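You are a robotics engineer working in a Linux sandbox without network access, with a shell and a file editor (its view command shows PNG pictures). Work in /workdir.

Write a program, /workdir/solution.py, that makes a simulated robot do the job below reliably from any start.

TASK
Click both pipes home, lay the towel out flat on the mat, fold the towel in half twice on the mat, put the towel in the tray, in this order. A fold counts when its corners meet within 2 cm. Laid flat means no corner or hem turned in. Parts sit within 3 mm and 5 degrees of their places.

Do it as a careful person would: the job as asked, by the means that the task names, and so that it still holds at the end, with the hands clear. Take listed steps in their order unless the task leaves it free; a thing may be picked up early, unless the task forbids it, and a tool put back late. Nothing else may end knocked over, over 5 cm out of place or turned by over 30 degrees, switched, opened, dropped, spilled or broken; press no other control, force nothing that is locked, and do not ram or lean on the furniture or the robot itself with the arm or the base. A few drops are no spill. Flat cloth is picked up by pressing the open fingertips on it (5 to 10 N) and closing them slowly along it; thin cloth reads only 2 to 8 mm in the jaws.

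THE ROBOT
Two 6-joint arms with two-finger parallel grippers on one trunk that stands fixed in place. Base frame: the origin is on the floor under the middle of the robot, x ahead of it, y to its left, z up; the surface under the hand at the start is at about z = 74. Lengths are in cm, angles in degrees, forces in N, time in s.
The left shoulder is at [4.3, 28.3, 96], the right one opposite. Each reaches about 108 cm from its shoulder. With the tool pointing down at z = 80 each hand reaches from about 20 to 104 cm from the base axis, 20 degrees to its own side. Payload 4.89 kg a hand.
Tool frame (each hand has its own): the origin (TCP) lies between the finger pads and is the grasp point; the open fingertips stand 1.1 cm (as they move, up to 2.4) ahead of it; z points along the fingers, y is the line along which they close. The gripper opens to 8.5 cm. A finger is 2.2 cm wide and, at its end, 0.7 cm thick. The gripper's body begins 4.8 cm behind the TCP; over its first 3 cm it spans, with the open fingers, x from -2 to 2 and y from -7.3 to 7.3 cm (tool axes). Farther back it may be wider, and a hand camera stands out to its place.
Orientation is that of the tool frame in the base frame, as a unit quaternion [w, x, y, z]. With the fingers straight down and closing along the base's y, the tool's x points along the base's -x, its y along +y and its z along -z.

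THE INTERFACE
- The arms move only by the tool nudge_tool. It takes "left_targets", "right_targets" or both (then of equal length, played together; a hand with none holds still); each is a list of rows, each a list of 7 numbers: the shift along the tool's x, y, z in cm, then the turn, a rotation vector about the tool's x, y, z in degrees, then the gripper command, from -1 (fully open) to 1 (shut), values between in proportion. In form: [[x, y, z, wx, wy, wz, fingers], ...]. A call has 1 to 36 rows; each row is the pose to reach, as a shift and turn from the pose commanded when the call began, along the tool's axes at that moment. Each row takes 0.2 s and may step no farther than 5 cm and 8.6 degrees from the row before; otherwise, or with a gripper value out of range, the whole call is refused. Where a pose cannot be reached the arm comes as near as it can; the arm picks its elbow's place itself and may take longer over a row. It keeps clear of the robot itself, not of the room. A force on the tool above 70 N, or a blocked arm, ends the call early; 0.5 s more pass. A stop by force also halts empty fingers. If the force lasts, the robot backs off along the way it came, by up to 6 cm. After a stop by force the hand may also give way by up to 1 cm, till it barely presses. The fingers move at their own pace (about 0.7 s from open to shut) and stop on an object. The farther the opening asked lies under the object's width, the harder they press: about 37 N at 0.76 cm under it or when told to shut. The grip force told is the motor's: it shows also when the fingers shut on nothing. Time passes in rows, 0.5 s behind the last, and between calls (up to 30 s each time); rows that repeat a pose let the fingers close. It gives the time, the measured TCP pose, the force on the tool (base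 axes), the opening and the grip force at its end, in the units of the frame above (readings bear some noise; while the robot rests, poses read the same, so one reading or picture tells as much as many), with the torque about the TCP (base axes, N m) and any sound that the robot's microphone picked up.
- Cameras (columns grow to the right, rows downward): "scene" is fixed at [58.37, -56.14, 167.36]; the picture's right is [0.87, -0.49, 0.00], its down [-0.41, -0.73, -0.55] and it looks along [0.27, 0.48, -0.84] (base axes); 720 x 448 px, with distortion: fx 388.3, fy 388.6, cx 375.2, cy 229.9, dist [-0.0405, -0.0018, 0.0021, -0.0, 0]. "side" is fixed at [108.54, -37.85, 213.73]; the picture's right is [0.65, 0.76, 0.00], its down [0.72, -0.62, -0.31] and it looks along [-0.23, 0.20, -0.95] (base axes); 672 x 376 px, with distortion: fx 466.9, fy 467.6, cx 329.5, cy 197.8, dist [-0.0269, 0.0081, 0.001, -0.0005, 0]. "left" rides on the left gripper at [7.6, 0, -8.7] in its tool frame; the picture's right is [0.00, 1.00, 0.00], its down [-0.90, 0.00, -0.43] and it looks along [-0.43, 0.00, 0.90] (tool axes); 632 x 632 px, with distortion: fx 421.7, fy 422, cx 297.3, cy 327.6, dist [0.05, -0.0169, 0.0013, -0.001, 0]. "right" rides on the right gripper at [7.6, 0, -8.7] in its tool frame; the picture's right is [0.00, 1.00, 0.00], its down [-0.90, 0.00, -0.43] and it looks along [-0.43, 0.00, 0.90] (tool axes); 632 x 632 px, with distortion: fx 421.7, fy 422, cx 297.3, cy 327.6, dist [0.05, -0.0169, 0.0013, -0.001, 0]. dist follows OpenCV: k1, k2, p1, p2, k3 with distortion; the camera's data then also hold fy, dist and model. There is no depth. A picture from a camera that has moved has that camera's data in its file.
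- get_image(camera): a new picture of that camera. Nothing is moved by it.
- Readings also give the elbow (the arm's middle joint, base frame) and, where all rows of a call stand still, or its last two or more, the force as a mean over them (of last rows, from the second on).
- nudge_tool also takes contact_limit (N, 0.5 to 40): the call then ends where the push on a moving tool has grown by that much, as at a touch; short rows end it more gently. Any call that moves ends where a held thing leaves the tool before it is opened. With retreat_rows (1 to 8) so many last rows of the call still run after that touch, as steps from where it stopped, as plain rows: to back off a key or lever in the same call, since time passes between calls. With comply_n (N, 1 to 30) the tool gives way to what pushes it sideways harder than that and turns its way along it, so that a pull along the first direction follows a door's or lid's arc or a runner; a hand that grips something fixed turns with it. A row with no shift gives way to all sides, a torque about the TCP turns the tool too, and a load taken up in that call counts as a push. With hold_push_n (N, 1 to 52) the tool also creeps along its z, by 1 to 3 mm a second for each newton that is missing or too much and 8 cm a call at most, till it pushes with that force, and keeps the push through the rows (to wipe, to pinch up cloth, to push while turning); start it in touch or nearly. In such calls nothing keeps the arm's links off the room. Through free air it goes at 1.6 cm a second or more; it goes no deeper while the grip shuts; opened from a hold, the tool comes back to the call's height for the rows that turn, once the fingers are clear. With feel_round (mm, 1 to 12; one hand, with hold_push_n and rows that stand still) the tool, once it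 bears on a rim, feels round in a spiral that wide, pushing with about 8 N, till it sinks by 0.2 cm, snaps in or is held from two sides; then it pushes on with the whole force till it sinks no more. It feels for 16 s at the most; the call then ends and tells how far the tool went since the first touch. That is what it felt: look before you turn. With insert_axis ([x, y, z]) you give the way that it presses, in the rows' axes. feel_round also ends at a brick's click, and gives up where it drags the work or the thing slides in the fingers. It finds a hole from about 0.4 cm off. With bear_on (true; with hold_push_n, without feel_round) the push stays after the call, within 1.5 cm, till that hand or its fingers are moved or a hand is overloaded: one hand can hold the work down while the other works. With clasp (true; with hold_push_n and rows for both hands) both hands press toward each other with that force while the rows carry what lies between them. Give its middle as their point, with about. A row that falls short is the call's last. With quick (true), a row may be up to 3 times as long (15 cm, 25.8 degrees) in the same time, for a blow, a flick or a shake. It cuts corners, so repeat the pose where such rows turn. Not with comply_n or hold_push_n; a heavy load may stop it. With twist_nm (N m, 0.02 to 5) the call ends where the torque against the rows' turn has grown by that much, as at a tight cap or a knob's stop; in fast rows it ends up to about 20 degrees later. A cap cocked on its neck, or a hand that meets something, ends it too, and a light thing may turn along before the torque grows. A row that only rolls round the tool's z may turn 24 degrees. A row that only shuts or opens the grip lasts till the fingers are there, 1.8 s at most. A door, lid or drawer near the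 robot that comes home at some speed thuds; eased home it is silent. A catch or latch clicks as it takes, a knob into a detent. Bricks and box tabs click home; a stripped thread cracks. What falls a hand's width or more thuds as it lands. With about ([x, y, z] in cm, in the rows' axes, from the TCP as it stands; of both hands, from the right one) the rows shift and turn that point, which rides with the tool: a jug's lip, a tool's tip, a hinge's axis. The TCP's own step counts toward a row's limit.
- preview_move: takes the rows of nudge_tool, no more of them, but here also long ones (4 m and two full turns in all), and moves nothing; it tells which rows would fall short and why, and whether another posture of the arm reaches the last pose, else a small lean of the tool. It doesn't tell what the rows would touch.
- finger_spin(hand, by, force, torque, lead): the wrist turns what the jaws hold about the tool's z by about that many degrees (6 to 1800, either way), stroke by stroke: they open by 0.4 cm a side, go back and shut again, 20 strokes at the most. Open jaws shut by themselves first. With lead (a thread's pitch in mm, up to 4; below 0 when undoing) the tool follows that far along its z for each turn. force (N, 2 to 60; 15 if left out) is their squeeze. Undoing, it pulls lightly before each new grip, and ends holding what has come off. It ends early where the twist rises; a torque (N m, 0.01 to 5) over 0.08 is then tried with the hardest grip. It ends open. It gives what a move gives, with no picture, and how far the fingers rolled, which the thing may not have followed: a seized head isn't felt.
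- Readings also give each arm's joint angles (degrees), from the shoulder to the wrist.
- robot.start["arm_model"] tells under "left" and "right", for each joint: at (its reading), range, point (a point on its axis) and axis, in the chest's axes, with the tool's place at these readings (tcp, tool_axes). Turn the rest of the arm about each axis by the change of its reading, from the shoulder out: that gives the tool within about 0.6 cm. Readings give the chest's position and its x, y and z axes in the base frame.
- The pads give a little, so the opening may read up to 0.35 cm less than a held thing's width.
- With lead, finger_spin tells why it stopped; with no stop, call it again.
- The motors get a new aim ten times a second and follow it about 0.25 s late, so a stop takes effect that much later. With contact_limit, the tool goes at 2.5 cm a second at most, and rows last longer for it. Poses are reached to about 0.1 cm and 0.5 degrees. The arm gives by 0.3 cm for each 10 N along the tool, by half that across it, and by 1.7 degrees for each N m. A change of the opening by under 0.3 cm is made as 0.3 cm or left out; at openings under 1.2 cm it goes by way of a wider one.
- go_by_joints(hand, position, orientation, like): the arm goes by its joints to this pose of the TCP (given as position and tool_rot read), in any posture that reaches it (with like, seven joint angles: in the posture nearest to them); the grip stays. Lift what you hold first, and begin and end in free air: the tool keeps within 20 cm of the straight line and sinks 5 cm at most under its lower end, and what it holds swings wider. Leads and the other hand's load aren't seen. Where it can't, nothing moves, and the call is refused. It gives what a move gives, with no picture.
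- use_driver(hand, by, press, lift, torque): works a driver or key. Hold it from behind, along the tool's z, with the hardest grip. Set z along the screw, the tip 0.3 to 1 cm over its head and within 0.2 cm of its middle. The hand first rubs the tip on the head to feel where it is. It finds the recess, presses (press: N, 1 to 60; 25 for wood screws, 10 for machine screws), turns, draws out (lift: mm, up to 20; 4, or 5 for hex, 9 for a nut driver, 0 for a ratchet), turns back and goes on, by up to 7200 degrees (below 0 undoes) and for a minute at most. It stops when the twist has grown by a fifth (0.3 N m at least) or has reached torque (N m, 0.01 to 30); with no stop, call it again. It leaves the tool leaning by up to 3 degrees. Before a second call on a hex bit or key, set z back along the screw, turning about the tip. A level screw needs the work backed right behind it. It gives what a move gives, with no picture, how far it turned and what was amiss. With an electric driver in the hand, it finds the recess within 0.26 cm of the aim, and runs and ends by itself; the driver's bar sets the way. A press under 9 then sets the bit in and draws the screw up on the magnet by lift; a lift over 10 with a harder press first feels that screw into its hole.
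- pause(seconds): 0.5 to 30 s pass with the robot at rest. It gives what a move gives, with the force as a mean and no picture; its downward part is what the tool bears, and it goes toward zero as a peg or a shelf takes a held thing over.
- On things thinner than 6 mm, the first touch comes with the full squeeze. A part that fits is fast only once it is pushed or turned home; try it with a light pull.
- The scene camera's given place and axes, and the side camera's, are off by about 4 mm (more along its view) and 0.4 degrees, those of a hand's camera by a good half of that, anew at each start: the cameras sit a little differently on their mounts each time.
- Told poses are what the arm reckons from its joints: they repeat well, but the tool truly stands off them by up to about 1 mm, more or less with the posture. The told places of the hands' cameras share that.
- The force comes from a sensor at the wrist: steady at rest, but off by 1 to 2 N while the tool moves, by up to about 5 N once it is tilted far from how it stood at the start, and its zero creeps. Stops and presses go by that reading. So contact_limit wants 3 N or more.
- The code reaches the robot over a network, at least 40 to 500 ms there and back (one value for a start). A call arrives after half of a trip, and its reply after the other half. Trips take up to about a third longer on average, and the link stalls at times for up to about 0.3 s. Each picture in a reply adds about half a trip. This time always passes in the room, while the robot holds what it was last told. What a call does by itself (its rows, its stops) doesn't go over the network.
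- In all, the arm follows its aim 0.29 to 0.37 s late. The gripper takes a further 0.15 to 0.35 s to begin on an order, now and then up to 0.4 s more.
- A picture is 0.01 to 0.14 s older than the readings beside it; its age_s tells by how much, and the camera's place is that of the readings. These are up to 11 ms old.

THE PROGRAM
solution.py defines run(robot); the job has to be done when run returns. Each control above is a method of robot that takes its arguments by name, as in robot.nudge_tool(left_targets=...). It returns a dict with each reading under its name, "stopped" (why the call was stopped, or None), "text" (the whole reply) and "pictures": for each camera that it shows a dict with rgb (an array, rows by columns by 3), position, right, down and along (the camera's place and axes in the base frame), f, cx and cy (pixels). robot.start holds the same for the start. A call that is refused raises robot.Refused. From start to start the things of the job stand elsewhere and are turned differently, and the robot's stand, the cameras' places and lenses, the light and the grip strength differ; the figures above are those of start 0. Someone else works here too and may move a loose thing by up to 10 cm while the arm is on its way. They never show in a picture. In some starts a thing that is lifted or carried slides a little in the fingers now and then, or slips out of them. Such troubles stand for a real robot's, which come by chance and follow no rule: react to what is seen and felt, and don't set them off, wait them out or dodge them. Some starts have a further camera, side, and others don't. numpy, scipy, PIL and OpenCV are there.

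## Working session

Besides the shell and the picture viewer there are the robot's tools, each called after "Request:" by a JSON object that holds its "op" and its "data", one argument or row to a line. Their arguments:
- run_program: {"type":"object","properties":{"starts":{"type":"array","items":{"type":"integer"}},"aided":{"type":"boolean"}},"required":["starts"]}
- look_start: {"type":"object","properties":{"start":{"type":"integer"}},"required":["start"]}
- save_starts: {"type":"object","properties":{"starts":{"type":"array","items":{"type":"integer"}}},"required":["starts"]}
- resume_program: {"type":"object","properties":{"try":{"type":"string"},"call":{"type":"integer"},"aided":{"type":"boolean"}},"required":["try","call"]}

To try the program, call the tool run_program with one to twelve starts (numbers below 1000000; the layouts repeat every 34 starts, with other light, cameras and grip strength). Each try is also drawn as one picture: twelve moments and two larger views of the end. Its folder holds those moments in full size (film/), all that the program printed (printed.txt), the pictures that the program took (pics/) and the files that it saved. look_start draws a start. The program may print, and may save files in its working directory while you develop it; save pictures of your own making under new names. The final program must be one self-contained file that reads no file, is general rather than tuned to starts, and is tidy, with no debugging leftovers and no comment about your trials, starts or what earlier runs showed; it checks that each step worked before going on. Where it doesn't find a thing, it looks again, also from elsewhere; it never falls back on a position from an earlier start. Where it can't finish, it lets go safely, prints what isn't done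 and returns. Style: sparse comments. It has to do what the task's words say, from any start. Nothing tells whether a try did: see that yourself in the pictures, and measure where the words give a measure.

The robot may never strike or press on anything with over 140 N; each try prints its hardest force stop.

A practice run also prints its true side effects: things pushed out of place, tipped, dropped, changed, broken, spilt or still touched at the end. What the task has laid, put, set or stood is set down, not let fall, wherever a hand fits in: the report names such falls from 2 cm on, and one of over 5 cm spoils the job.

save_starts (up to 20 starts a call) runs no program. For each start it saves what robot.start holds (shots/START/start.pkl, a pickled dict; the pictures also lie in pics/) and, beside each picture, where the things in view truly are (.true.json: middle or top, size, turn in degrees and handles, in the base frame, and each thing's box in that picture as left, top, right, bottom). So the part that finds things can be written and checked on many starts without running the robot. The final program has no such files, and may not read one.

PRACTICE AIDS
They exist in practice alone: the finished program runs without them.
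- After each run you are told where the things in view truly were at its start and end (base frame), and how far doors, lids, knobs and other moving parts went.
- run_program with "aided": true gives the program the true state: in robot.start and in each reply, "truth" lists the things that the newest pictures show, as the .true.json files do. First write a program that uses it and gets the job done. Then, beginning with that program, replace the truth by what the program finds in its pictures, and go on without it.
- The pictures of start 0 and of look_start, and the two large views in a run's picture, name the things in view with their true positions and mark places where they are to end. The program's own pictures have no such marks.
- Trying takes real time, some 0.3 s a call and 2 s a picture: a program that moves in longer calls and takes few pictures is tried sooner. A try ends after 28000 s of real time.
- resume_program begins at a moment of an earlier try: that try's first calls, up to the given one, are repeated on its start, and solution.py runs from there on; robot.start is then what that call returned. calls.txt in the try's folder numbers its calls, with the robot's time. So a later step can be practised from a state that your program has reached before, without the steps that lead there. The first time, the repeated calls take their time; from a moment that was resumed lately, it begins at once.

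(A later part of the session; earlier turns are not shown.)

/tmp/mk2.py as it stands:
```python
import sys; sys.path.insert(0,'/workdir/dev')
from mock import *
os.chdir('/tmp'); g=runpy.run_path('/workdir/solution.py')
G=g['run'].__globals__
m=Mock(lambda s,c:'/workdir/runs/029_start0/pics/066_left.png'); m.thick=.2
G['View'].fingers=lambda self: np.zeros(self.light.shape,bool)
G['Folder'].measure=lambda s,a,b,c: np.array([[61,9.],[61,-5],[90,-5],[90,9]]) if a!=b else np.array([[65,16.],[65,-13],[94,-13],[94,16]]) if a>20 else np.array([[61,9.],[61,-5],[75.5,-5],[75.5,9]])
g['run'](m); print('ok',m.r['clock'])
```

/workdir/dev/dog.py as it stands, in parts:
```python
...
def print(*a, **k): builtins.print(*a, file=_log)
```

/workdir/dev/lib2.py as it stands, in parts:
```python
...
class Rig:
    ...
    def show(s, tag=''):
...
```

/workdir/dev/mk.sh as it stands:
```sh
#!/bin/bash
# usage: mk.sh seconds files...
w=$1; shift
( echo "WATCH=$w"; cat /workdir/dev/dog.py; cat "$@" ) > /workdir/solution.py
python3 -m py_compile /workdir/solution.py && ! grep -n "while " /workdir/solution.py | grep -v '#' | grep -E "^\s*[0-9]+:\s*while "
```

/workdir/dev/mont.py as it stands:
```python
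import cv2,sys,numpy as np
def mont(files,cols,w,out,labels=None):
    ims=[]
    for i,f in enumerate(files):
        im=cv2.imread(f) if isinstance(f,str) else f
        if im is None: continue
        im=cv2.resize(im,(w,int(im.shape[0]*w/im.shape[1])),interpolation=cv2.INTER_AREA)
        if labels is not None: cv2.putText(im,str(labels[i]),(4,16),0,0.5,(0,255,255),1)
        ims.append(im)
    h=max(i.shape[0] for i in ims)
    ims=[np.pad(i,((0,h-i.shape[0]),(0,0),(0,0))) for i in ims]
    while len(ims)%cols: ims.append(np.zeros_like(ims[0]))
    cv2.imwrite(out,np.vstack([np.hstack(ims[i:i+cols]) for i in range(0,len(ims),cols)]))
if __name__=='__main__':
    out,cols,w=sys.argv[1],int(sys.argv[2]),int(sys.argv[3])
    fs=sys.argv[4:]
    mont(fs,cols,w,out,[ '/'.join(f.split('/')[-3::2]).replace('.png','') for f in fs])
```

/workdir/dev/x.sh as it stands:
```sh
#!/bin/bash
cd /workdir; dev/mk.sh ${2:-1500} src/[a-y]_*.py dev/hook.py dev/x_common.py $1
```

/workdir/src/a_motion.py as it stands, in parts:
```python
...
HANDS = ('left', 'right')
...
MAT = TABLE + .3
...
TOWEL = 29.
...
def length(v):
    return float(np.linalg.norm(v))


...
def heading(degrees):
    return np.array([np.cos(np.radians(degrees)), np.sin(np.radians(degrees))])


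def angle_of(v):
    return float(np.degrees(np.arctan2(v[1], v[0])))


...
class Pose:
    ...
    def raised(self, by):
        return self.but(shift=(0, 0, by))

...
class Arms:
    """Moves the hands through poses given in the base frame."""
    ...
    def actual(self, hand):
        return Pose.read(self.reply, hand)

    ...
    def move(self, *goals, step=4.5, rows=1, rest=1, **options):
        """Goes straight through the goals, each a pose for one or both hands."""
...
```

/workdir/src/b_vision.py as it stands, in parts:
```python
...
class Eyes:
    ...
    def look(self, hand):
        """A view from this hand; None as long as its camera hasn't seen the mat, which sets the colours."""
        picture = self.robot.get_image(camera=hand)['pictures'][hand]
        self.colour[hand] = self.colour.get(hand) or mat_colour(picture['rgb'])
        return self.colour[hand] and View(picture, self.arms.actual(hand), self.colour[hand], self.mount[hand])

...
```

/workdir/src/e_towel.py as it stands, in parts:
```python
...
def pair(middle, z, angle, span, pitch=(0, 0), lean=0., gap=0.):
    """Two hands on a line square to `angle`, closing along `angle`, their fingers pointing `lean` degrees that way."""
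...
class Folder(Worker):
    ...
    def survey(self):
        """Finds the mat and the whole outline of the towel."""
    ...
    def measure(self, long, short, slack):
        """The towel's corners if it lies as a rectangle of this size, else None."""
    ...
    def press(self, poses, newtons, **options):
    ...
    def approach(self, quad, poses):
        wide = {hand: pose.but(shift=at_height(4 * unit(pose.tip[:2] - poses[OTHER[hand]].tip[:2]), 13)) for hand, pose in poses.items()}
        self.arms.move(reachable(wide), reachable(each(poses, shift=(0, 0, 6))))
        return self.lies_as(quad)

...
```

Request:
{"op": "run_program", "data": {
  "starts": [112,113,114,115,116,117,118,119],
  "aided": true
}}

```text
start 112: the program ran to its end; ended at 311 s after 145 calls; force stops 0; side effects: none; picture: runs/036_start112/film.png
truly, at the start (base frame, cm): overflow pipe middle [95.1, -25.3, 76.6], turned -178.0 degrees; overflow pipe middle [95.3, -32.3, 76.6], turned -178.0 degrees; towel middle [77.6, 34.7, 75.7], its own corners [[74.4, 43.0, 74.1], [81.9, 38.4, 74.1], [79.9, 20.9, 74.5], [66.4, 36.3, 74.2]], 32% lying open; mat top [79.0, 1.7, 74.3], turned -90.0 degrees; wet tray top [73.1, -32.8, 74.4], turned -90.0 degrees; tray middle [76.0, -32.8, 75.4], turned -90.0 degrees; pipe holder middle [95.2, -28.8, 74.8], turned -88.0 degrees
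truly, at the end (base frame, cm): overflow pipe middle [86.9, -27.7, 76.4], turned -177.0 degrees; overflow pipe middle [87.0, -37.7, 76.4], turned -177.0 degrees; towel middle [72.3, -33.1, 74.8], its own corners [[79.7, -40.2, 74.9], [79.9, -39.7, 74.9], [78.0, -40.7, 75.3], [79.0, -39.9, 74.5]], 27% lying open; mat top [79.0, 1.7, 74.3], turned -90.0 degrees; wet tray top [73.1, -32.7, 74.4], turned -90.0 degrees; tray middle [76.0, -32.7, 75.4], turned -90.0 degrees; pipe holder middle [95.2, -28.7, 74.8], turned -88.0 degrees; leaflet middle [109.9, -33.5, 87.3], turned -92.0 degrees
2 True

start 113: the program ran to its end; ended at 270 s after 148 calls; force stops 0; side effects: none; picture: runs/036_start113/film.png
truly, at the start (base frame, cm): overflow pipe middle [95.5, -29.3, 76.6], turned -178.0 degrees; overflow pipe middle [95.7, -36.3, 76.6], turned -178.0 degrees; towel middle [77.6, 34.7, 75.7], its own corners [[74.4, 43.0, 74.1], [81.9, 38.4, 74.1], [79.9, 20.9, 74.5], [66.4, 36.3, 74.2]], 32% lying open; mat top [79.0, 1.7, 74.3], turned -90.0 degrees; wet tray top [73.1, -32.8, 74.4], turned -90.0 degrees; tray middle [76.0, -32.8, 75.4], turned -90.0 degrees; pipe holder middle [95.6, -32.8, 74.8], turned -88.0 degrees
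truly, at the end (base frame, cm): overflow pipe middle [87.0, -27.8, 76.4], turned -178.0 degrees; overflow pipe middle [87.0, -37.8, 76.4], turned -178.0 degrees; towel middle [71.9, -31.6, 75.4], its own corners [[81.5, -34.3, 74.8], [79.5, -33.1, 74.7], [78.1, -39.5, 74.5], [77.1, -39.1, 75.2]], 26% lying open; mat top [79.0, 1.7, 74.3], turned -90.0 degrees; wet tray top [73.2, -32.8, 74.4], turned -90.0 degrees; tray middle [76.0, -32.8, 75.4], turned -90.0 degrees; pipe holder middle [95.6, -32.8, 74.8], turned -88.0 degrees
2 True

start 114: the program ran to its end; ended at 223 s after 119 calls; force stops 0; side effects: none; picture: runs/036_start114/film.png
truly, at the start (base frame, cm): overflow pipe middle [97.0, -29.5, 76.6], turned 169.0 degrees; overflow pipe middle [95.6, -36.4, 76.6], turned 169.0 degrees; towel middle [77.6, 34.7, 75.7], its own corners [[74.4, 43.0, 74.1], [81.9, 38.4, 74.1], [79.9, 20.9, 74.5], [66.4, 36.4, 74.2]], 32% lying open; mat top [79.0, 1.7, 74.3], turned -90.0 degrees; wet tray top [73.2, -32.8, 74.4], turned -90.0 degrees; tray middle [76.0, -32.8, 75.4], turned -90.0 degrees
truly, at the end (base frame, cm): overflow pipe middle [87.1, -27.9, 76.4], turned 169.0 degrees; overflow pipe middle [87.1, -37.9, 76.4], turned 169.0 degrees; towel middle [75.1, -0.7, 74.5], its own corners [[89.7, -7.8, 75.3], [60.5, -7.4, 75.6], [60.7, -7.6, 74.5], [89.8, -7.6, 75.0]], 51% lying open; mat top [79.0, 1.7, 74.3], turned -90.0 degrees; wet tray top [73.2, -32.8, 74.4], turned -90.0 degrees; tray middle [76.1, -32.9, 75.4], turned -90.0 degrees; pipe holder middle [96.3, -33.0, 74.8], turned -101.0 degrees
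2 False

start 115: the program ran to its end; ended at 270 s after 136 calls; force stops 0; side effects: none; picture: runs/036_start115/film.png
truly, at the start (base frame, cm): overflow pipe middle [95.4, -29.6, 76.6], turned 176.0 degrees; overflow pipe middle [94.9, -36.5, 76.6], turned 176.0 degrees; towel middle [77.6, 34.7, 75.7], its own corners [[74.4, 43.0, 74.1], [81.9, 38.4, 74.1], [79.9, 20.9, 74.5], [66.4, 36.4, 74.2]], 32% lying open; mat top [79.0, 1.7, 74.3], turned -90.0 degrees; wet tray top [73.2, -32.8, 74.4], turned -90.0 degrees; tray middle [76.0, -32.8, 75.4], turned -90.0 degrees
truly, at the end (base frame, cm): overflow pipe middle [87.0, -27.8, 76.4], turned 176.0 degrees; overflow pipe middle [87.0, -37.8, 76.4], turned 171.0 degrees; towel middle [72.6, -32.6, 74.9], its own corners [[78.6, -39.1, 74.5], [81.9, -38.5, 74.5], [79.1, -41.1, 74.5], [77.8, -37.8, 74.5]], 29% lying open; mat top [79.0, 1.7, 74.3], turned -90.0 degrees; wet tray top [73.2, -32.8, 74.4], turned -90.0 degrees; tray middle [76.0, -32.8, 75.4], turned -90.0 degrees; pipe holder middle [95.2, -33.1, 74.8], turned -94.0 degrees
2 True

start 116: the program ran to its end; ended at 280 s after 136 calls; force stops 0; side effects: none; picture: runs/036_start116/film.png
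truly, at the start (base frame, cm): overflow pipe middle [96.2, -23.7, 76.6], turned 178.0 degrees; overflow pipe middle [96.0, -30.7, 76.6], turned 178.0 degrees; towel middle [77.6, 34.7, 75.7], its own corners [[74.4, 43.0, 74.1], [81.9, 38.4, 74.1], [79.9, 20.9, 74.5], [66.4, 36.3, 74.2]], 32% lying open; mat top [79.0, 1.7, 74.3], turned -90.0 degrees; wet tray top [73.1, -32.8, 74.4], turned -90.0 degrees
truly, at the end (base frame, cm): overflow pipe middle [86.9, -28.0, 76.4], turned 178.0 degrees; overflow pipe middle [86.8, -38.0, 76.4], turned 178.0 degrees; towel middle [72.4, -32.3, 75.0], its own corners [[81.0, -37.2, 75.6], [80.6, -35.8, 74.5], [77.8, -40.3, 74.6], [79.6, -38.8, 74.9]], 29% lying open; mat top [79.0, 1.7, 74.3], turned -90.0 degrees; wet tray top [73.0, -32.9, 74.4], turned -90.0 degrees; tray middle [75.8, -32.9, 75.4], turned -90.0 degrees; pipe holder middle [96.1, -27.2, 74.8], turned -92.0 degrees
2 True

start 117: the program ran to its end; ended at 269 s after 134 calls; force stops 0; side effects: none; picture: runs/036_start117/film.png
truly, at the start (base frame, cm): overflow pipe middle [97.0, -29.0, 76.6], turned 174.0 degrees; overflow pipe middle [96.2, -36.0, 76.6], turned 174.0 degrees; towel middle [77.6, 34.7, 75.7], its own corners [[74.4, 43.0, 74.1], [81.9, 38.4, 74.1], [79.9, 20.9, 74.5], [66.4, 36.4, 74.2]], 32% lying open; mat top [79.0, 1.7, 74.3], turned -90.0 degrees; wet tray top [73.2, -32.8, 74.4], turned -90.0 degrees; tray middle [76.0, -32.8, 75.4], turned -90.0 degrees
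truly, at the end (base frame, cm): overflow pipe middle [87.1, -27.8, 76.4], turned 173.0 degrees; overflow pipe middle [87.1, -37.8, 76.4], turned 173.0 degrees; towel middle [72.6, -33.1, 74.8], its own corners [[79.9, -40.2, 74.7], [79.9, -40.4, 74.8], [78.2, -41.1, 75.5], [78.9, -40.0, 74.5]], 27% lying open; mat top [79.0, 1.7, 74.3], turned -90.0 degrees; wet tray top [73.3, -32.8, 74.4], turned -90.0 degrees; tray middle [76.1, -32.8, 75.4], turned -90.0 degrees; pipe holder middle [96.6, -32.5, 74.8], turned -96.0 degrees
2 True

start 118: the program ran to its end; ended at 245 s after 134 calls; force stops 0; side effects: none; picture: runs/036_start118/film.png
truly, at the start (base frame, cm): overflow pipe middle [96.6, -27.7, 76.6], turned 171.0 degrees; overflow pipe middle [95.5, -34.6, 76.6], turned 171.0 degrees; towel middle [77.6, 34.7, 75.7], its own corners [[74.4, 43.0, 74.1], [81.9, 38.4, 74.1], [79.9, 20.9, 74.5], [66.4, 36.3, 74.2]], 32% lying open; mat top [79.0, 1.7, 74.3], turned -90.0 degrees; wet tray top [73.1, -32.8, 74.4], turned -90.0 degrees
truly, at the end (base frame, cm): overflow pipe middle [87.1, -28.1, 76.4], turned 171.0 degrees; overflow pipe middle [87.1, -38.1, 76.4], turned 171.0 degrees; towel middle [72.5, -33.0, 74.8], its own corners [[80.0, -40.1, 74.8], [80.1, -39.9, 74.9], [78.2, -40.6, 75.0], [79.4, -39.9, 74.6]], 27% lying open; mat top [79.0, 1.7, 74.3], turned -90.0 degrees; wet tray top [73.2, -33.0, 74.4], turned -91.0 degrees; tray middle [76.1, -33.0, 75.4], turned -91.0 degrees; pipe holder middle [96.0, -31.1, 74.8], turned -99.0 degrees
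2 True

start 119: the program ran to its end; ended at 298 s after 150 calls; force stops 0; side effects: none; picture: runs/036_start119/film.png
truly, at the start (base frame, cm): overflow pipe middle [96.2, -29.9, 76.6], turned 172.0 degrees; overflow pipe middle [95.2, -36.9, 76.6], turned 172.0 degrees; towel middle [77.6, 34.7, 75.7], its own corners [[74.4, 43.0, 74.1], [81.9, 38.4, 74.1], [79.9, 20.9, 74.5], [66.4, 36.3, 74.2]], 32% lying open; mat top [79.0, 1.7, 74.3], turned -90.0 degrees; wet tray top [73.1, -32.8, 74.4], turned -90.0 degrees; tray middle [76.0, -32.8, 75.4], turned -90.0 degrees; pipe holder middle [95.7, -33.4, 74.8], turned -98.0 degrees
truly, at the end (base frame, cm): overflow pipe middle [87.0, -27.8, 76.4], turned 171.0 degrees; overflow pipe middle [87.0, -37.8, 76.4], turned 171.0 degrees; towel middle [73.8, -29.1, 76.0], its own corners [[74.3, -24.8, 74.5], [79.3, -21.3, 75.7], [78.3, -40.0, 74.7], [79.6, -40.1, 75.6]], 31% lying open; mat top [79.0, 1.7, 74.3], turned -90.0 degrees; wet tray top [73.1, -32.8, 74.4], turned -90.0 degrees; tray middle [76.0, -32.8, 75.4], turned -90.0 degrees; pipe holder middle [95.7, -33.4, 74.8], turned -98.0 degrees
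2 True
```

```bash
cd /workdir; cat > dev/s.py <<'E'
"""Short summary of the towel stages of a run: s.py 036"""
import sys,glob,re,ast,numpy as np
for d in sorted(glob.glob(f'/workdir/runs/{sys.argv[1]}_start*')):
    if len(sys.argv)>2 and d.split('start')[-1] not in sys.argv[2:]: continue
    out=[]; C=None; stage=0
    for l in open(d+'/log.txt'):
        m=re.search(r"towel \((\[\[.*?\]\])",l)
        if m: C=np.array(ast.literal_eval(m.group(1)))
        if m:
            D=[np.linalg.norm(C[i]-C[j]) for i,j in ((0,1),(1,2),(2,3),(3,0),(0,2),(1,3))]
        if l.startswith('measure'):
            a=float(l.split('area')[1]); st=re.search(r'strays \[(.*?)\]',l).group(1)
            if a>700: t=f'flat(d{D[4]-D[5]:.1f} s{st})'
            elif a>380: t=f'strip({D[1]:.1f},{D[3]:.1f} dx{C[2,0]-C[1,0]:.1f} dy{C[2,1]-C[1,1]:.1f})'
            elif max(D)>20: t='heap'
            else: t=f'sq(max{max(D):.1f} '+' '.join(f'{v[0]:.1f},{v[1]:.1f}' for v in (C-C[3])[:3])+')'
            if not out or out[-1]!=t: out.append(t)
        if l.startswith('pinched'): out.append('w'+'/'.join(re.findall(r' w([\d.]+)',l)))
        if l.startswith('span'): out.append(l.strip())
        if l.startswith('left behind') and float(l.split()[2])>0: out.append('LB'+l.split()[2])
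        if l.startswith('lies_as') and re.search(r'\([1-9]',l): out.append(l.strip())
        if 'NOT ARR' in l: out.append(l.strip()[:130])
        if 'HEARD' in l and 'snap' not in l: out.append(l.strip()[:100])
        if l.startswith('#'): out.append(l.strip()[:100])
    print(d.split('start')[-1],*out,f'END(max{max(D):.1f})')
E
python3 dev/s.py 036; python3 dev/mont.py dev/m.png 8 240 $(for s in 112 113 115 116 119; do ls runs/036_start$s/pics/*.png | tail -8; done)
```

```text
112 heap w0.16 w0.19/0.16 span 23.4 flat(d3.0 s1.1 0.5) flat(d1.3 s0.4 0.4) flat(d0.6 s0.5 0.2) w0.26/0.26 NOT ARRIVED 237.1 None {'left': [0.0, -0.9, -5.9], 'right': [0.0, 0.0, -5.0]} strip(0.4,0.8 dx-0.3 dy0.3) w0.26/0.29 sq(max1.3 0.2,-0.4 0.7,-0.4 0.2,0.2) w0.32/0.99 END(max2.2)
113 heap w0.2 w0.2/0.2 span 22.3 flat(d3.3 s1.5 0.2) flat(d2.3 s0.9 0.2) flat(d1.4 s0.4 0.3) w0.24/0.24 NOT ARRIVED 202.7 None {'left': [-0.1, -1.1, -5.8], 'right': [0.1, -0.1, -5.0]} strip(0.8,0.7 dx-0.8 dy0.1) w0.24/0.24 sq(max1.7 0.3,-0.2 -0.6,-0.7 -1.4,-0.5) lies_as [(0, 33), (1, 29)] w0.37/0.27 END(max6.6)
114 heap w0.24 w0.15/0.24 span 23.6 flat(d3.2 s1.  0.6) flat(d0.5 s0.5 0.4) w0.24/0.24 NOT ARRIVED 193.3 None {'left': [0.1, -0.9, -5.8], 'right': [0.1, -0.0, -5.0]} strip(0.8,0.3 dx-0.1 dy0.0) w0.15/0.2 LB12.0 strip(1.1,0.4 dx0.2 dy-0.2) END(max29.3)
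115 heap w0.2 w0.2/0.2 span 22.2 flat(d2.4 s0.9 0.5) flat(d1.0 s0.4 0.3) w0.23/0.23 NOT ARRIVED 202.2 None {'left': [0.1, -1.0, -5.8], 'right': [-0.1, -0.1, -5.0]} strip(0.6,0.7 dx-0.4 dy0.2) w0.2/0.27 sq(max2.6 0.1,-0.2 2.5,-0.7 0.1,-0.4) w0.35/0.27 END(max4.2)
116 heap w0.21 w0.23/0.21 span 23.4 flat(d2.5 s0.8 0.6) flat(d1.3 s0.5 0.4) w0.23/0.23 NOT ARRIVED 205.3 None {'left': [0.1, -0.9, -5.9], 'right': [0.0, -0.0, -4.9]} strip(1.2,0.8 dx-0.8 dy-0.1) w0.21/0.21 sq(max2.3 0.1,-0.1 -0.5,-0.6 -1.6,-0.4) w0.27/0.23 END(max5.3)
117 heap w0.24 w0.16/0.24 span 22.1 flat(d1.8 s0.5 0.6) flat(d0.6 s0.5 0.3) w0.19/0.24 strip(0.4,0.6 dx-0.1 dy0.3) w0.19/0.24 sq(max1.5 0.1,-0.2 1.0,-1.1 0.4,-0.9) w0.56/0.51 END(max2.1)
118 NOT ARRIVED 31.5 stopped in row 3 (right hand): it sank and bears again, or is held from two sides; the commanded pose is now the  heap w0.17 w0.28/0.17 span 23.5 flat(d1.7 s0.7 0.2) flat(d0.6 s0.5 0.2) w0.24/0.24 NOT ARRIVED 180.5 None {'left': [-0.0, -0.9, -5.9], 'right': [-0.1, -0.0, -4.9]} strip(0.4,0.4 dx-0.3 dy0.3) w0.21/0.24 sq(max1.0 0.1,-0.2 0.6,-0.6 -0.3,-0.5) w0.94/0.45 END(max2.0)
119 heap w0.17 w0.2/0.17 span 23.5 flat(d2.1 s0.7 0.5) flat(d1.0 s0.4 0.5) flat(d0.5 s0.5 0.3) w0.23/0.23 NOT ARRIVED 223.6 None {'left': [0.0, -0.9, -5.8], 'right': [-0.1, -0.0, -5.0]} strip(0.7,0.3 dx0.0 dy0.3) w0.23/0.17 LB2.0 sq(max5.0 0.0,-0.2 -1.1,-0.7 -4.9,0.7) w0.2/0.23 END(max18.8)
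```

View /workdir/dev/m.png

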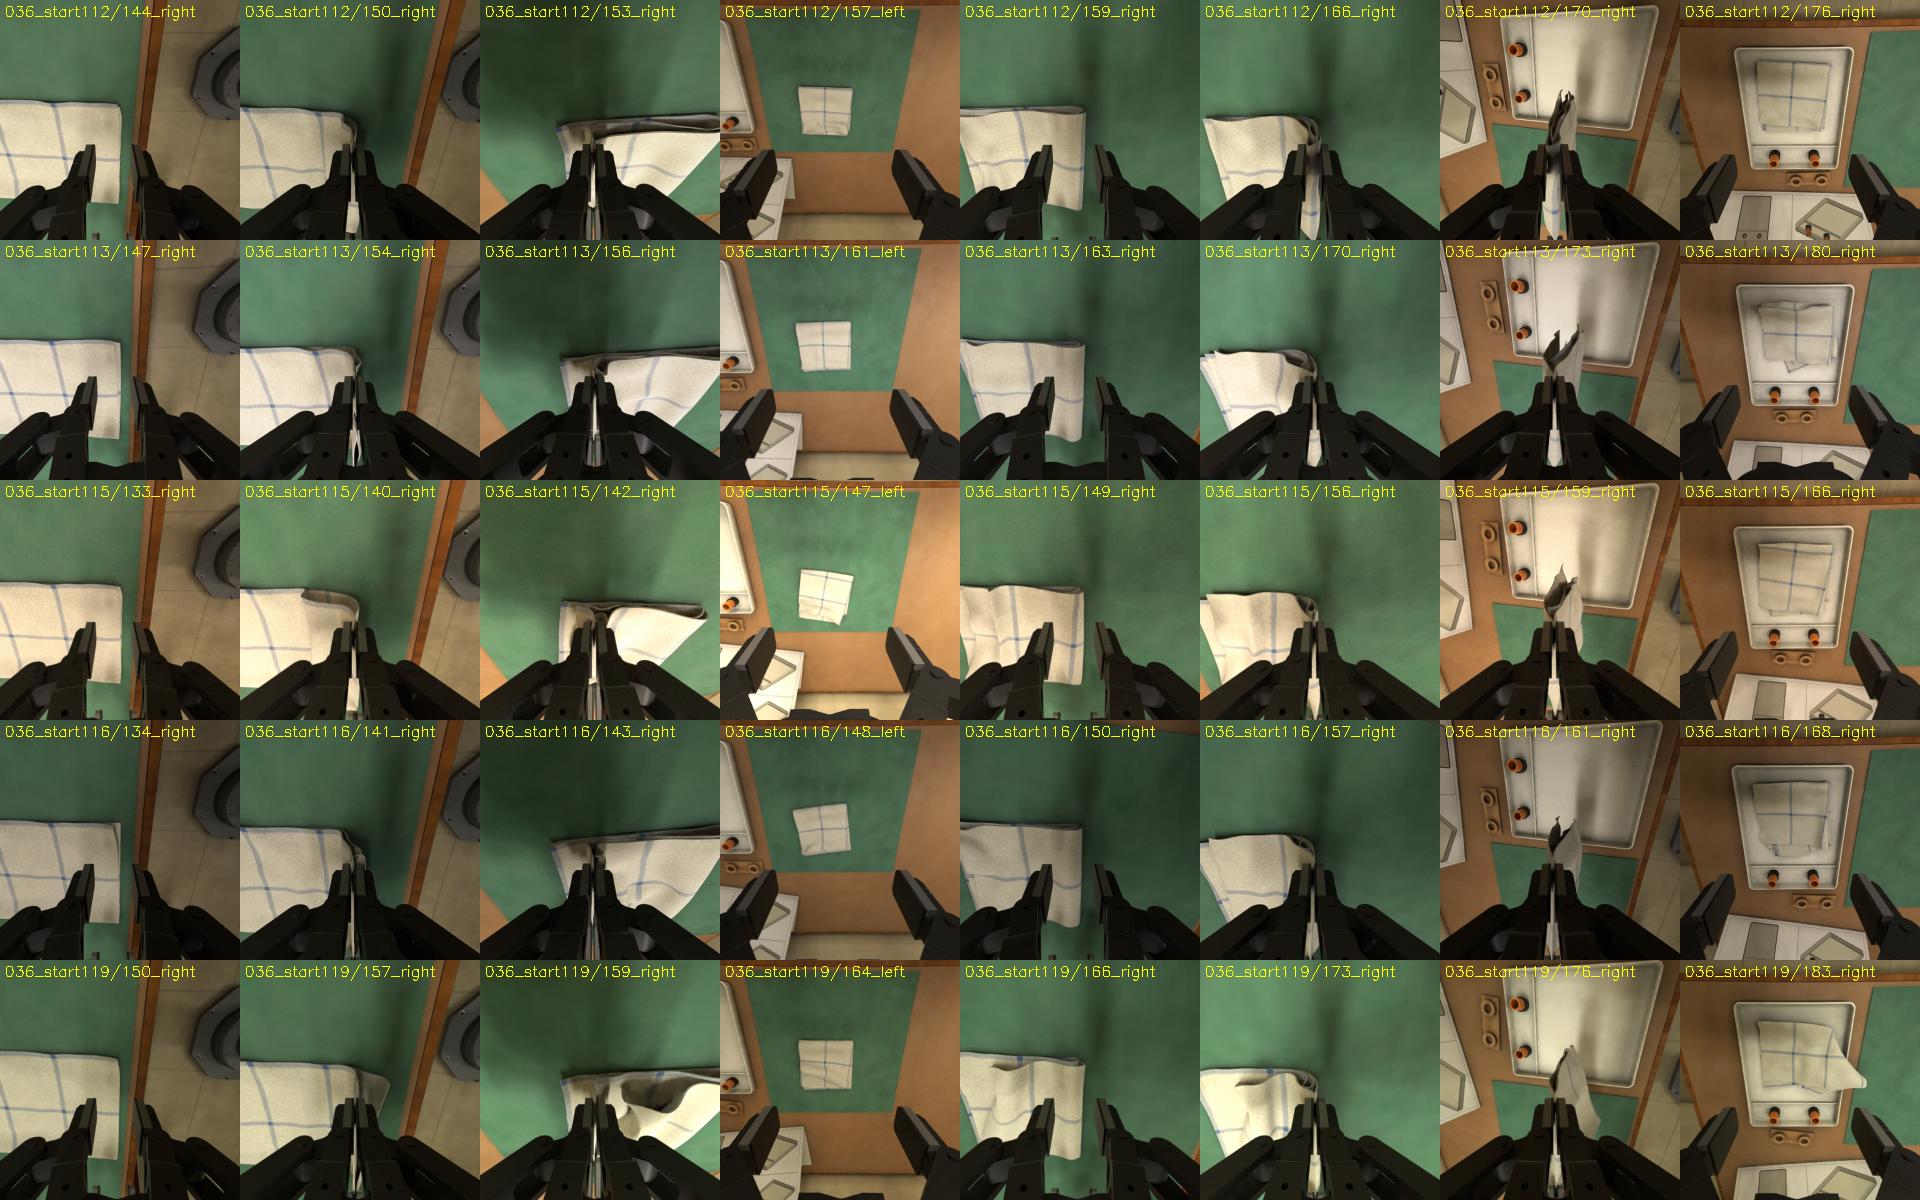

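```bash
cd /workdir; for s in 112 113 114 115 116 117 118 119; do echo $s $(grep -A1 -E '^pinched' runs/036_start$s/log.txt | grep -A1 -E "r \[(6[3-6]|7[89]|8[0-3])\.[0-9]+, -[3-7]" | grep -v '^--' | sed -E -e 's/.*\| r (\[[^]]*\]).* (w[0-9.]+).*/tip\1 \2/' -e 's/.*towel \((\[\[.*\]\]).*/\1/' | tr -d ' ') ; done | cut -c1-330; python3 - <<'E'
import cv2,glob,numpy as np
ims=[]
for s in (112,113,114,115,116,117,118,119):
    P=sorted(glob.glob(f'/workdir/runs/036_start{s}/pics/*_right.png'))
    k=-1 if s==114 else -6
    im=cv2.imread(P[k])[200:420,170:410]; ims.append(cv2.resize(im,None,fx=2,fy=2))
cv2.imwrite('/workdir/dev/m.png',np.vstack([np.hstack(ims[:4]),np.hstack(ims[4:])]))
E
```

```text
112 tip[65.3,-5.3,78.19]w0.29 [[90.4,-7.8,75.3],[65.4,-7.3,79.7],[65.3,-6.5,79.2],[90.3,-7.4,74.6]] tip[81.42,-5.86,78.26]w0.99 [[91.9,-7.7,74.8],[92.5,-7.7,74.9],[91.5,-7.7,75.2],[91.8,-7.4,74.4]]
113 tip[64.86,-5.83,78.3]w0.24 [[90.3,-7.7,75.4],[64.8,-7.8,79.4],[64.8,-7.8,78.7],[90.0,-7.5,75.0]] tip[80.39,-6.26,78.31]w0.27 [[93.0,-6.8,75.1],[91.8,-7.3,75.1],[90.7,-7.7,75.0],[92.6,-6.6,74.6]]
114 tip[64.79,-5.21,78.2]w0.2 [[89.7,-7.7,75.3],[64.7,-7.4,79.9],[61.2,-7.5,76.3],[89.8,-7.6,75.0]]
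115 tip[65.48,-6.1,78.25]w0.27 [[90.6,-8.2,75.2],[65.5,-7.6,79.9],[65.4,-7.0,79.3],[90.5,-8.0,74.7]] tip[81.85,-5.94,78.29]w0.27 [[92.3,-8.2,74.6],[94.6,-8.5,74.4],[92.3,-9.1,75.1],[92.1,-7.9,74.4]]
116 tip[65.28,-5.62,78.16]w0.21 [[90.4,-7.9,75.2],[65.3,-7.6,79.7],[65.3,-7.5,78.9],[90.3,-7.7,74.4]] tip[81.55,-6.77,78.31]w0.23 [[94.2,-5.6,75.0],[93.7,-6.0,75.0],[91.7,-7.1,75.2],[94.0,-5.5,74.4]]
117 tip[65.83,-6.09,78.21]w0.24 [[90.2,-7.3,75.1],[65.8,-7.8,79.6],[65.8,-6.7,79.2],[90.1,-7.1,74.7]] tip[81.52,-5.81,78.31]w0.51 [[91.8,-7.0,74.6],[92.7,-7.8,74.5],[91.3,-8.2,75.5],[91.7,-6.8,74.4]]
118 tip[66.25,-6.0,78.21]w0.24 [[90.5,-7.9,75.3],[66.2,-7.4,79.7],[66.2,-7.6,79.3],[90.4,-7.7,75.0]] tip[82.05,-6.68,78.41]w0.45 [[92.4,-8.4,74.6],[92.8,-8.8,74.7],[91.6,-9.0,75.0],[92.3,-8.3,74.4]]
119 tip[64.79,-5.09,78.25]w0.17 [[89.6,-7.3,75.2],[64.8,-7.3,79.6],[62.2,-7.1,77.8],[89.6,-7.1,75.0]] tip[79.24,-5.13,78.28]w0.23 [[91.7,-6.6,75.1],[90.8,-6.8,74.9],[87.0,-5.8,74.9],[91.7,-6.4,74.9]]
```

View /workdir/dev/m.png

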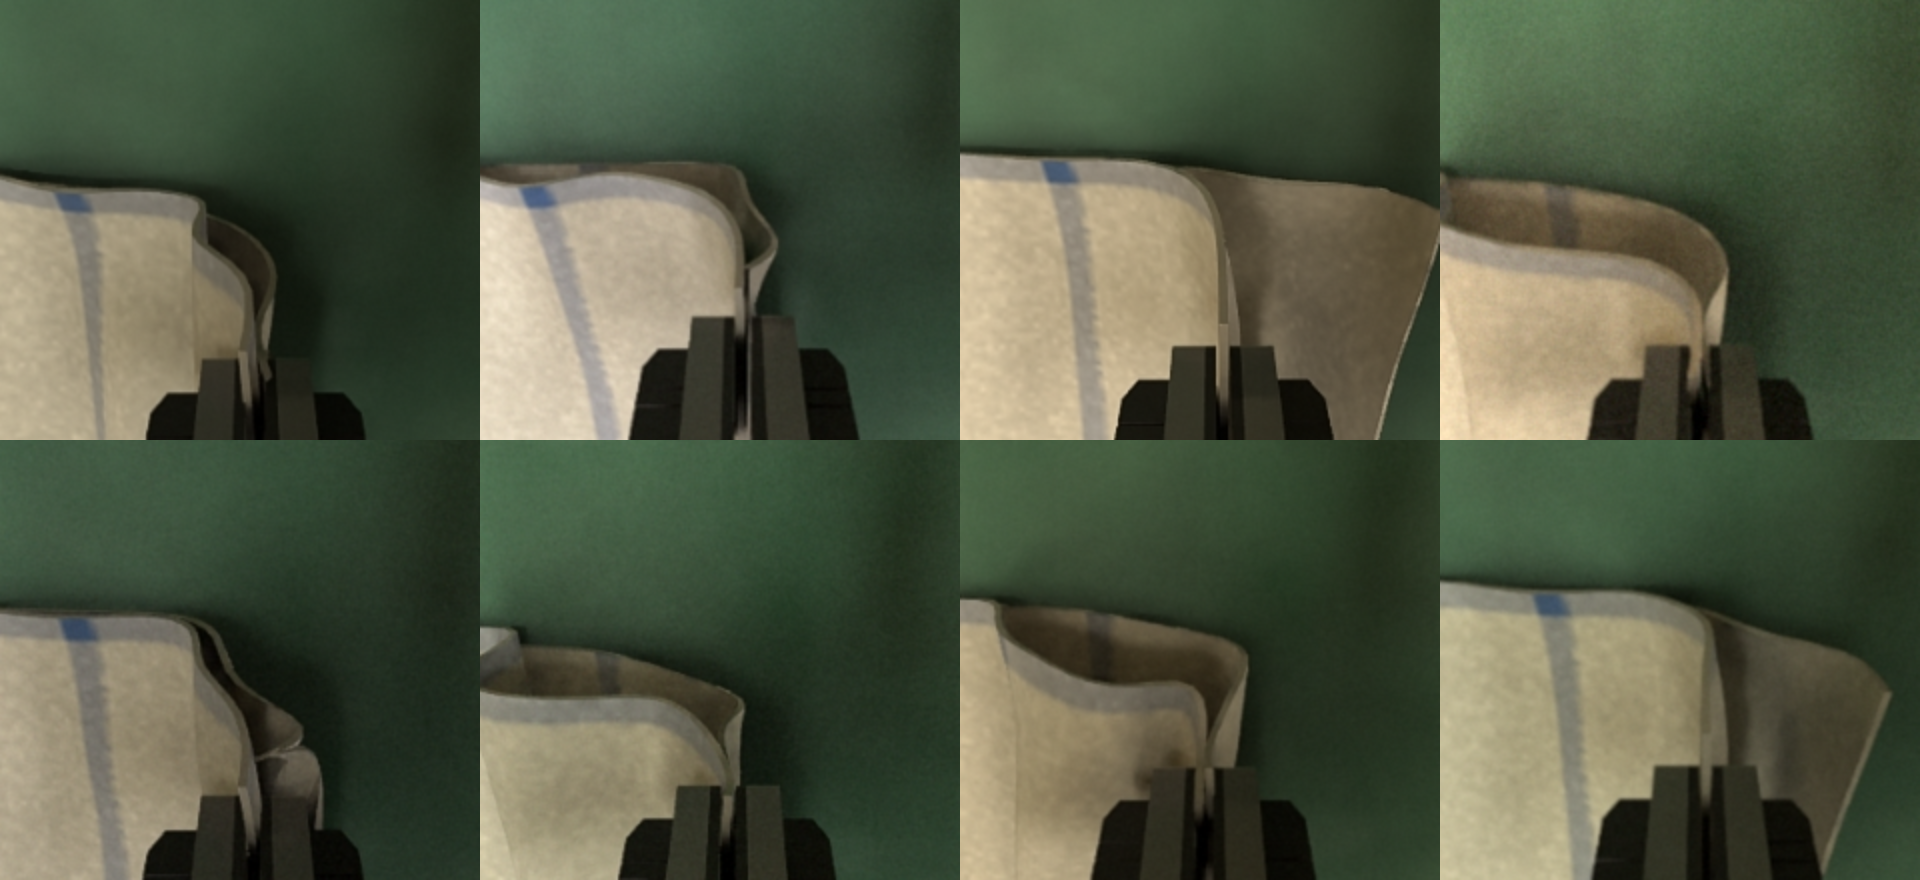

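```bash
cd /workdir; for s in 113 114; do grep get_image runs/036_start$s/calls.txt | tail -7 | tr '\n' ';'; echo; done; cat > dev/x_common.py <<'E'
def setup(robot):
    arms = Arms(robot); eyes = Eyes(robot, arms)
    f = Folder(arms, eyes); f.survey()
    eyes.colour['right'] = eyes.colour['left']
    return arms, eyes, f
def finger(q, pitch, lean, gap, along, rise, span):
    """Both hands with the outer finger's inner edge `along` cm inside the near edge."""
    a = angle_of(q[0] - q[1]) - 90; u = heading(a); s, c = np.sin(np.radians(lean)), np.cos(np.radians(lean))
    P = pair(q[:2].mean(0) + (along + gap / 2 * c) * u, MAT + rise + (gap / 2 + .7) * s, a, span, pitch, lean, gap)
    return {h: P[h].raised(1.1 * np.sin(np.radians(p))) for h, p in zip(HANDS, pitch)}
def sweep(f, q, way, pitch=(25, 0), lean=15, gap=4, inset=2.2, step=.35, look=True):
    arms, eyes = f.arms, f.eyes
    span = length(q[0] - q[1]) - 2 * inset
    start = finger(q, pitch, lean, gap, -1., 0, span)
    f.approach(q, start); f.press(start, 3)
    dz = {h: arms.actual(h).tip[2] - start[h].tip[2] for h in HANDS}
    print('dz', dz)
    F = lambda al, ri, g=gap, ln=lean: {h: p.raised(dz[h]) for h, p in finger(q, pitch, ln, g, al, ri, span).items()}
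    for part in way:
        arms.move(*[F(*w) for w in part], step=step, rest=1)
        arms.show('sweep'); eyes.look('right')
E
cat > dev/x1.py <<'E'
def run(robot):
    arms, eyes, f = setup(robot)
    q = f.measure(TOWEL/2, TOWEL/2, 2)
    sweep(f, q, [[(-.8, .12), (.4, .12)], [(1.9, 2.)], [(2.9, .4)], [(3., .4, 2.5), (3., .4, 1.3), (3., .4, 0), (3, .41, 0),(3, .42, 0)], [(4, 4, 0)]])
E
dev/x.sh dev/x1.py; python3 /tmp/mk2.py
```

```text
125 223.8 s get_image;127 228.5 s get_image;131 236.6 s get_image;133 241.5 s get_image;139 250.0 s get_image;142 256.3 s get_image;148 270.2 s get_image;
83 145.5 s get_image;92 160.7 s get_image;94 164.9 s get_image;106 200.6 s get_image;108 204.8 s get_image;114 213.7 s get_image;119 223.3 s get_image;
ok 22.4
```

```bash
cd /workdir && ls && ls dev src && wc -l src/*.py && cat src/a_motion.py
```

```text
__pycache__
dev
pics
runs
shots
solution.py
src
start0
dev:
b.sh
crop.py
dog.py
e1.py
e10.py
e11.py
e12.py
e13.py
e14.py
e15.py
e16.py
e17.py
e18.py
e19.py
e2.py
e20.py
e21.py
e22.py
e3.py
e4.py
e5.py
e6.py
e7.py
e8.py
e9.py
geo.py
hook.py
l.sh
last.sh
lib0.py
lib1.py
lib2.py
m.png
m2.png
mk.sh
mock.py
mont.py
off.py
r_full.py
r_pipes.py
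r_towel.py
s.py
summ.py
which.py
x.sh
x1.py
x_common.py

src:
a_motion.py
b_vision.py
c_pipes.py
d_shape.py
e_towel.py
  207 src/a_motion.py
  216 src/b_vision.py
  126 src/c_pipes.py
  142 src/d_shape.py
  333 src/e_towel.py
 1024 total
"""Click two pipes into a tray, lay out a towel, fold it twice and put it in the tray. Lengths in cm."""
from itertools import combinations

import cv2
import numpy as np
from scipy.ndimage import gaussian_filter1d, maximum_filter1d, minimum_filter1d
from scipy.optimize import least_squares
from scipy.spatial.transform import Rotation

HANDS = ('left', 'right')
SIDE = {'left': 1, 'right': -1}
OTHER = {'left': 'right', 'right': 'left'}
UP = np.array([0., 0., 1.])
TIP = 2.4
WIDE = 8.5

TABLE = 74.0
MAT = TABLE + .3
TRAY_FLOOR = TABLE + .4
PIPE_RADIUS, PIPE_BORE, PIPE_LENGTH, PIPE_TOP = 1.1, .85, 4., TABLE + 4.6
SOCKET_RADIUS, SOCKET_TOP, SOCKET_SPACING = 1.4, TABLE + 2.1, 10.
SOCKETS_TO_BASIN = 13.9
TOWEL = 29.


class GiveUp(Exception):
    pass


# ---------------------------------------------------------------- geometry

def length(v):
    return float(np.linalg.norm(v))


def unit(v):
    return np.asarray(v, float) / max(length(v), 1e-9)


def heading(degrees):
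    return np.array([np.cos(np.radians(degrees)), np.sin(np.radians(degrees))])


def angle_of(v):
    return float(np.degrees(np.arctan2(v[1], v[0])))


def wrap(degrees, period=360):
    return (degrees + period / 2) % period - period / 2


def left_of(v):
    return np.array([-v[1], v[0]])


def at_height(xy, z):
    return np.array([xy[0], xy[1], z], float)


class Pose:
    """Where the shut fingertips would be, how the tool is turned, and the opening."""

    def __init__(self, tip, turn, gap):
        self.tip, self.turn, self.gap = np.array(tip, float), turn, float(gap)

    @staticmethod
    def down(tip, yaw=0., pitch=0., gap=WIDE):
        return Pose(tip, Rotation.from_euler('yz', [180 - pitch, yaw], degrees=True), gap)

    @staticmethod
    def read(reply, hand):
        w, x, y, z = reply[hand + '_tool_rot']
        turn = Rotation.from_quat([x, y, z, w])
        return Pose(reply[hand + '_position'] + turn.apply([0, 0, TIP]), turn, reply[hand + '_width'])

    def but(self, shift=(0, 0, 0), lean=(0, 0), tip=None, gap=None):
        """The same pose shifted, or with the fingers pointing `lean` degrees along a level direction."""
        tilt = Rotation.from_rotvec([lean[1], -lean[0], 0], degrees=True)
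        tip = self.tip if tip is None else np.array(tip, float)
        return Pose(tip + shift, tilt * self.turn, self.gap if gap is None else gap)

    def raised(self, by):
        return self.but(shift=(0, 0, by))

    def towards(self, other, share):
        turn = Rotation.from_rotvec((other.turn * self.turn.inv()).as_rotvec() * share) * self.turn
        return Pose(self.tip + (other.tip - self.tip) * share, turn, self.gap + (other.gap - self.gap) * share)

    @property
    def along(self):
        return self.turn.apply([0, 0, 1])

    @property
    def tcp(self):
        return self.tip - TIP * self.along


def each(poses, **changes):
    return {hand: pose.but(**changes) for hand, pose in poses.items()}


def arm_base(hand):
    return np.array([6., 42. * SIDE[hand], 96.])


def spare_reach(hand, pose):
    """How much farther the arm could stretch at this pose."""
    wrist = pose.tcp - 24.2 * pose.along - arm_base(hand)
    offset = 13.4 * SIDE[hand]
    swing = np.degrees(np.arcsin(np.clip(offset / length(wrist[:2]), -1, 1)))
    across = np.cross(UP, at_height(heading(angle_of(wrist) + swing), 0))
    return 81.7 - length(wrist + offset * across - 10 * unit(np.cross(pose.along, across)))


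def in_reach(hand, pose):
    """The pose, with the fingers pointing outward as far as the reach calls for."""
    outward = unit(pose.tip[:2] - arm_base(hand)[:2])
    options = [pose.but(lean=extra * outward) for extra in range(0, 50, 2)]
    return next((p for p in options if spare_reach(hand, p) >= 1.5), options[-1])


# ---------------------------------------------------------------- arms

class Arms:
    """Moves the hands through poses given in the base frame."""

    def __init__(self, robot):
        self.robot, self.reply = robot, robot.start
        self.pose = {hand: self.actual(hand) for hand in HANDS}
        self.clicks = 0

    def actual(self, hand):
        return Pose.read(self.reply, hand)

    def width(self, hand):
        return self.reply[hand + '_width']

    def force(self, hand):
        return np.array(self.reply.get(hand + '_mean force', self.reply[hand + '_wrist_force']))

    def adopt(self, hand):
        self.pose[hand] = self.actual(hand).but(gap=self.pose[hand].gap)

    def play(self, rows, **options):
        """Sends one pose a row; tells whether the last one was reached without a stop."""
        for first in range(0, len(next(iter(rows.values()))), 36):
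            part = {hand: poses[first:first + 36] for hand, poses in rows.items()}
            targets = {}
            for hand, poses in part.items():
                origin, back = self.pose[hand].tcp, self.pose[hand].turn.inv()
                targets[hand + '_targets'] = [
                    [*back.apply(p.tcp - origin).tolist(), *(back * p.turn).as_rotvec(degrees=True).tolist(),
                     float(np.clip(1 - 2 * p.gap / WIDE, -1, 1))] for p in poses]
            self.reply = self.robot.nudge_tool(**targets, **options)
            self.clicks += any(word in str(self.reply.get('heard')) for word in ('snap', 'click'))
            arrived = not self.reply['stopped']
            for hand, poses in part.items():
                self.pose[hand] = poses[-1]
                miss = length(self.actual(hand).tip - poses[-1].tip)
                twist = np.degrees((self.actual(hand).turn * poses[-1].turn.inv()).magnitude())
                if 'hold_push_n' not in options and (miss > 1.5 or twist > 6):
                    arrived = False
                if not arrived or miss > .25 or 'hold_push_n' in options:
                    self.adopt(hand)
            if not arrived:
                return False
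        return True

    def move(self, *goals, step=4.5, rows=1, rest=1, **options):
        """Goes straight through the goals, each a pose for one or both hands."""
        last = {hand: self.pose[hand] for hand in goals[0]}
        path = {hand: [] for hand in last}
        for goal in goals:
            count = rows
            for hand, pose in goal.items():
                turn = np.degrees((pose.turn * last[hand].turn.inv()).magnitude())
                count = max(count, length(pose.tip - last[hand].tip) / step, turn / 7.5)
            count = int(np.ceil(count - 1e-6))
            for hand, pose in goal.items():
                path[hand] += [last[hand].towards(pose, (i + 1) / count) for i in range(count)]
            last = goal
        return self.play({hand: poses + poses[-1:] * rest for hand, poses in path.items()}, **options)

    def go(self, hand, *way, **options):
        return self.move(*[{hand: pose} for pose in way], **options)

    def settle(self, hand, *way, **options):
        """Goes there and takes out what is left of the error."""
        self.go(hand, *way, **options)
        if length(self.actual(hand).tip - way[-1].tip) > .08:
            self.adopt(hand)
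            self.go(hand, way[-1])

    def downward(self, hands):
        return np.mean([self.pose[hand].turn.inv().apply(-UP) for hand in hands], 0).tolist()

    def push(self, hands, newtons, rows=3, **options):
        here = {hand: self.pose[hand] for hand in hands}
        self.move(here, rows=rows, rest=0, hold_push_n=newtons, insert_axis=self.downward(hands), **options)

    def lift_clear(self, height):
        low = [hand for hand in HANDS if self.pose[hand].tip[2] < height - 1]
        if low:
            self.move({h: in_reach(h, self.pose[h].raised(height - self.pose[h].tip[2])) for h in low}, rest=0)


PARK = {hand: Pose.down((64, 38 * SIDE[hand], 98)) for hand in HANDS}
```

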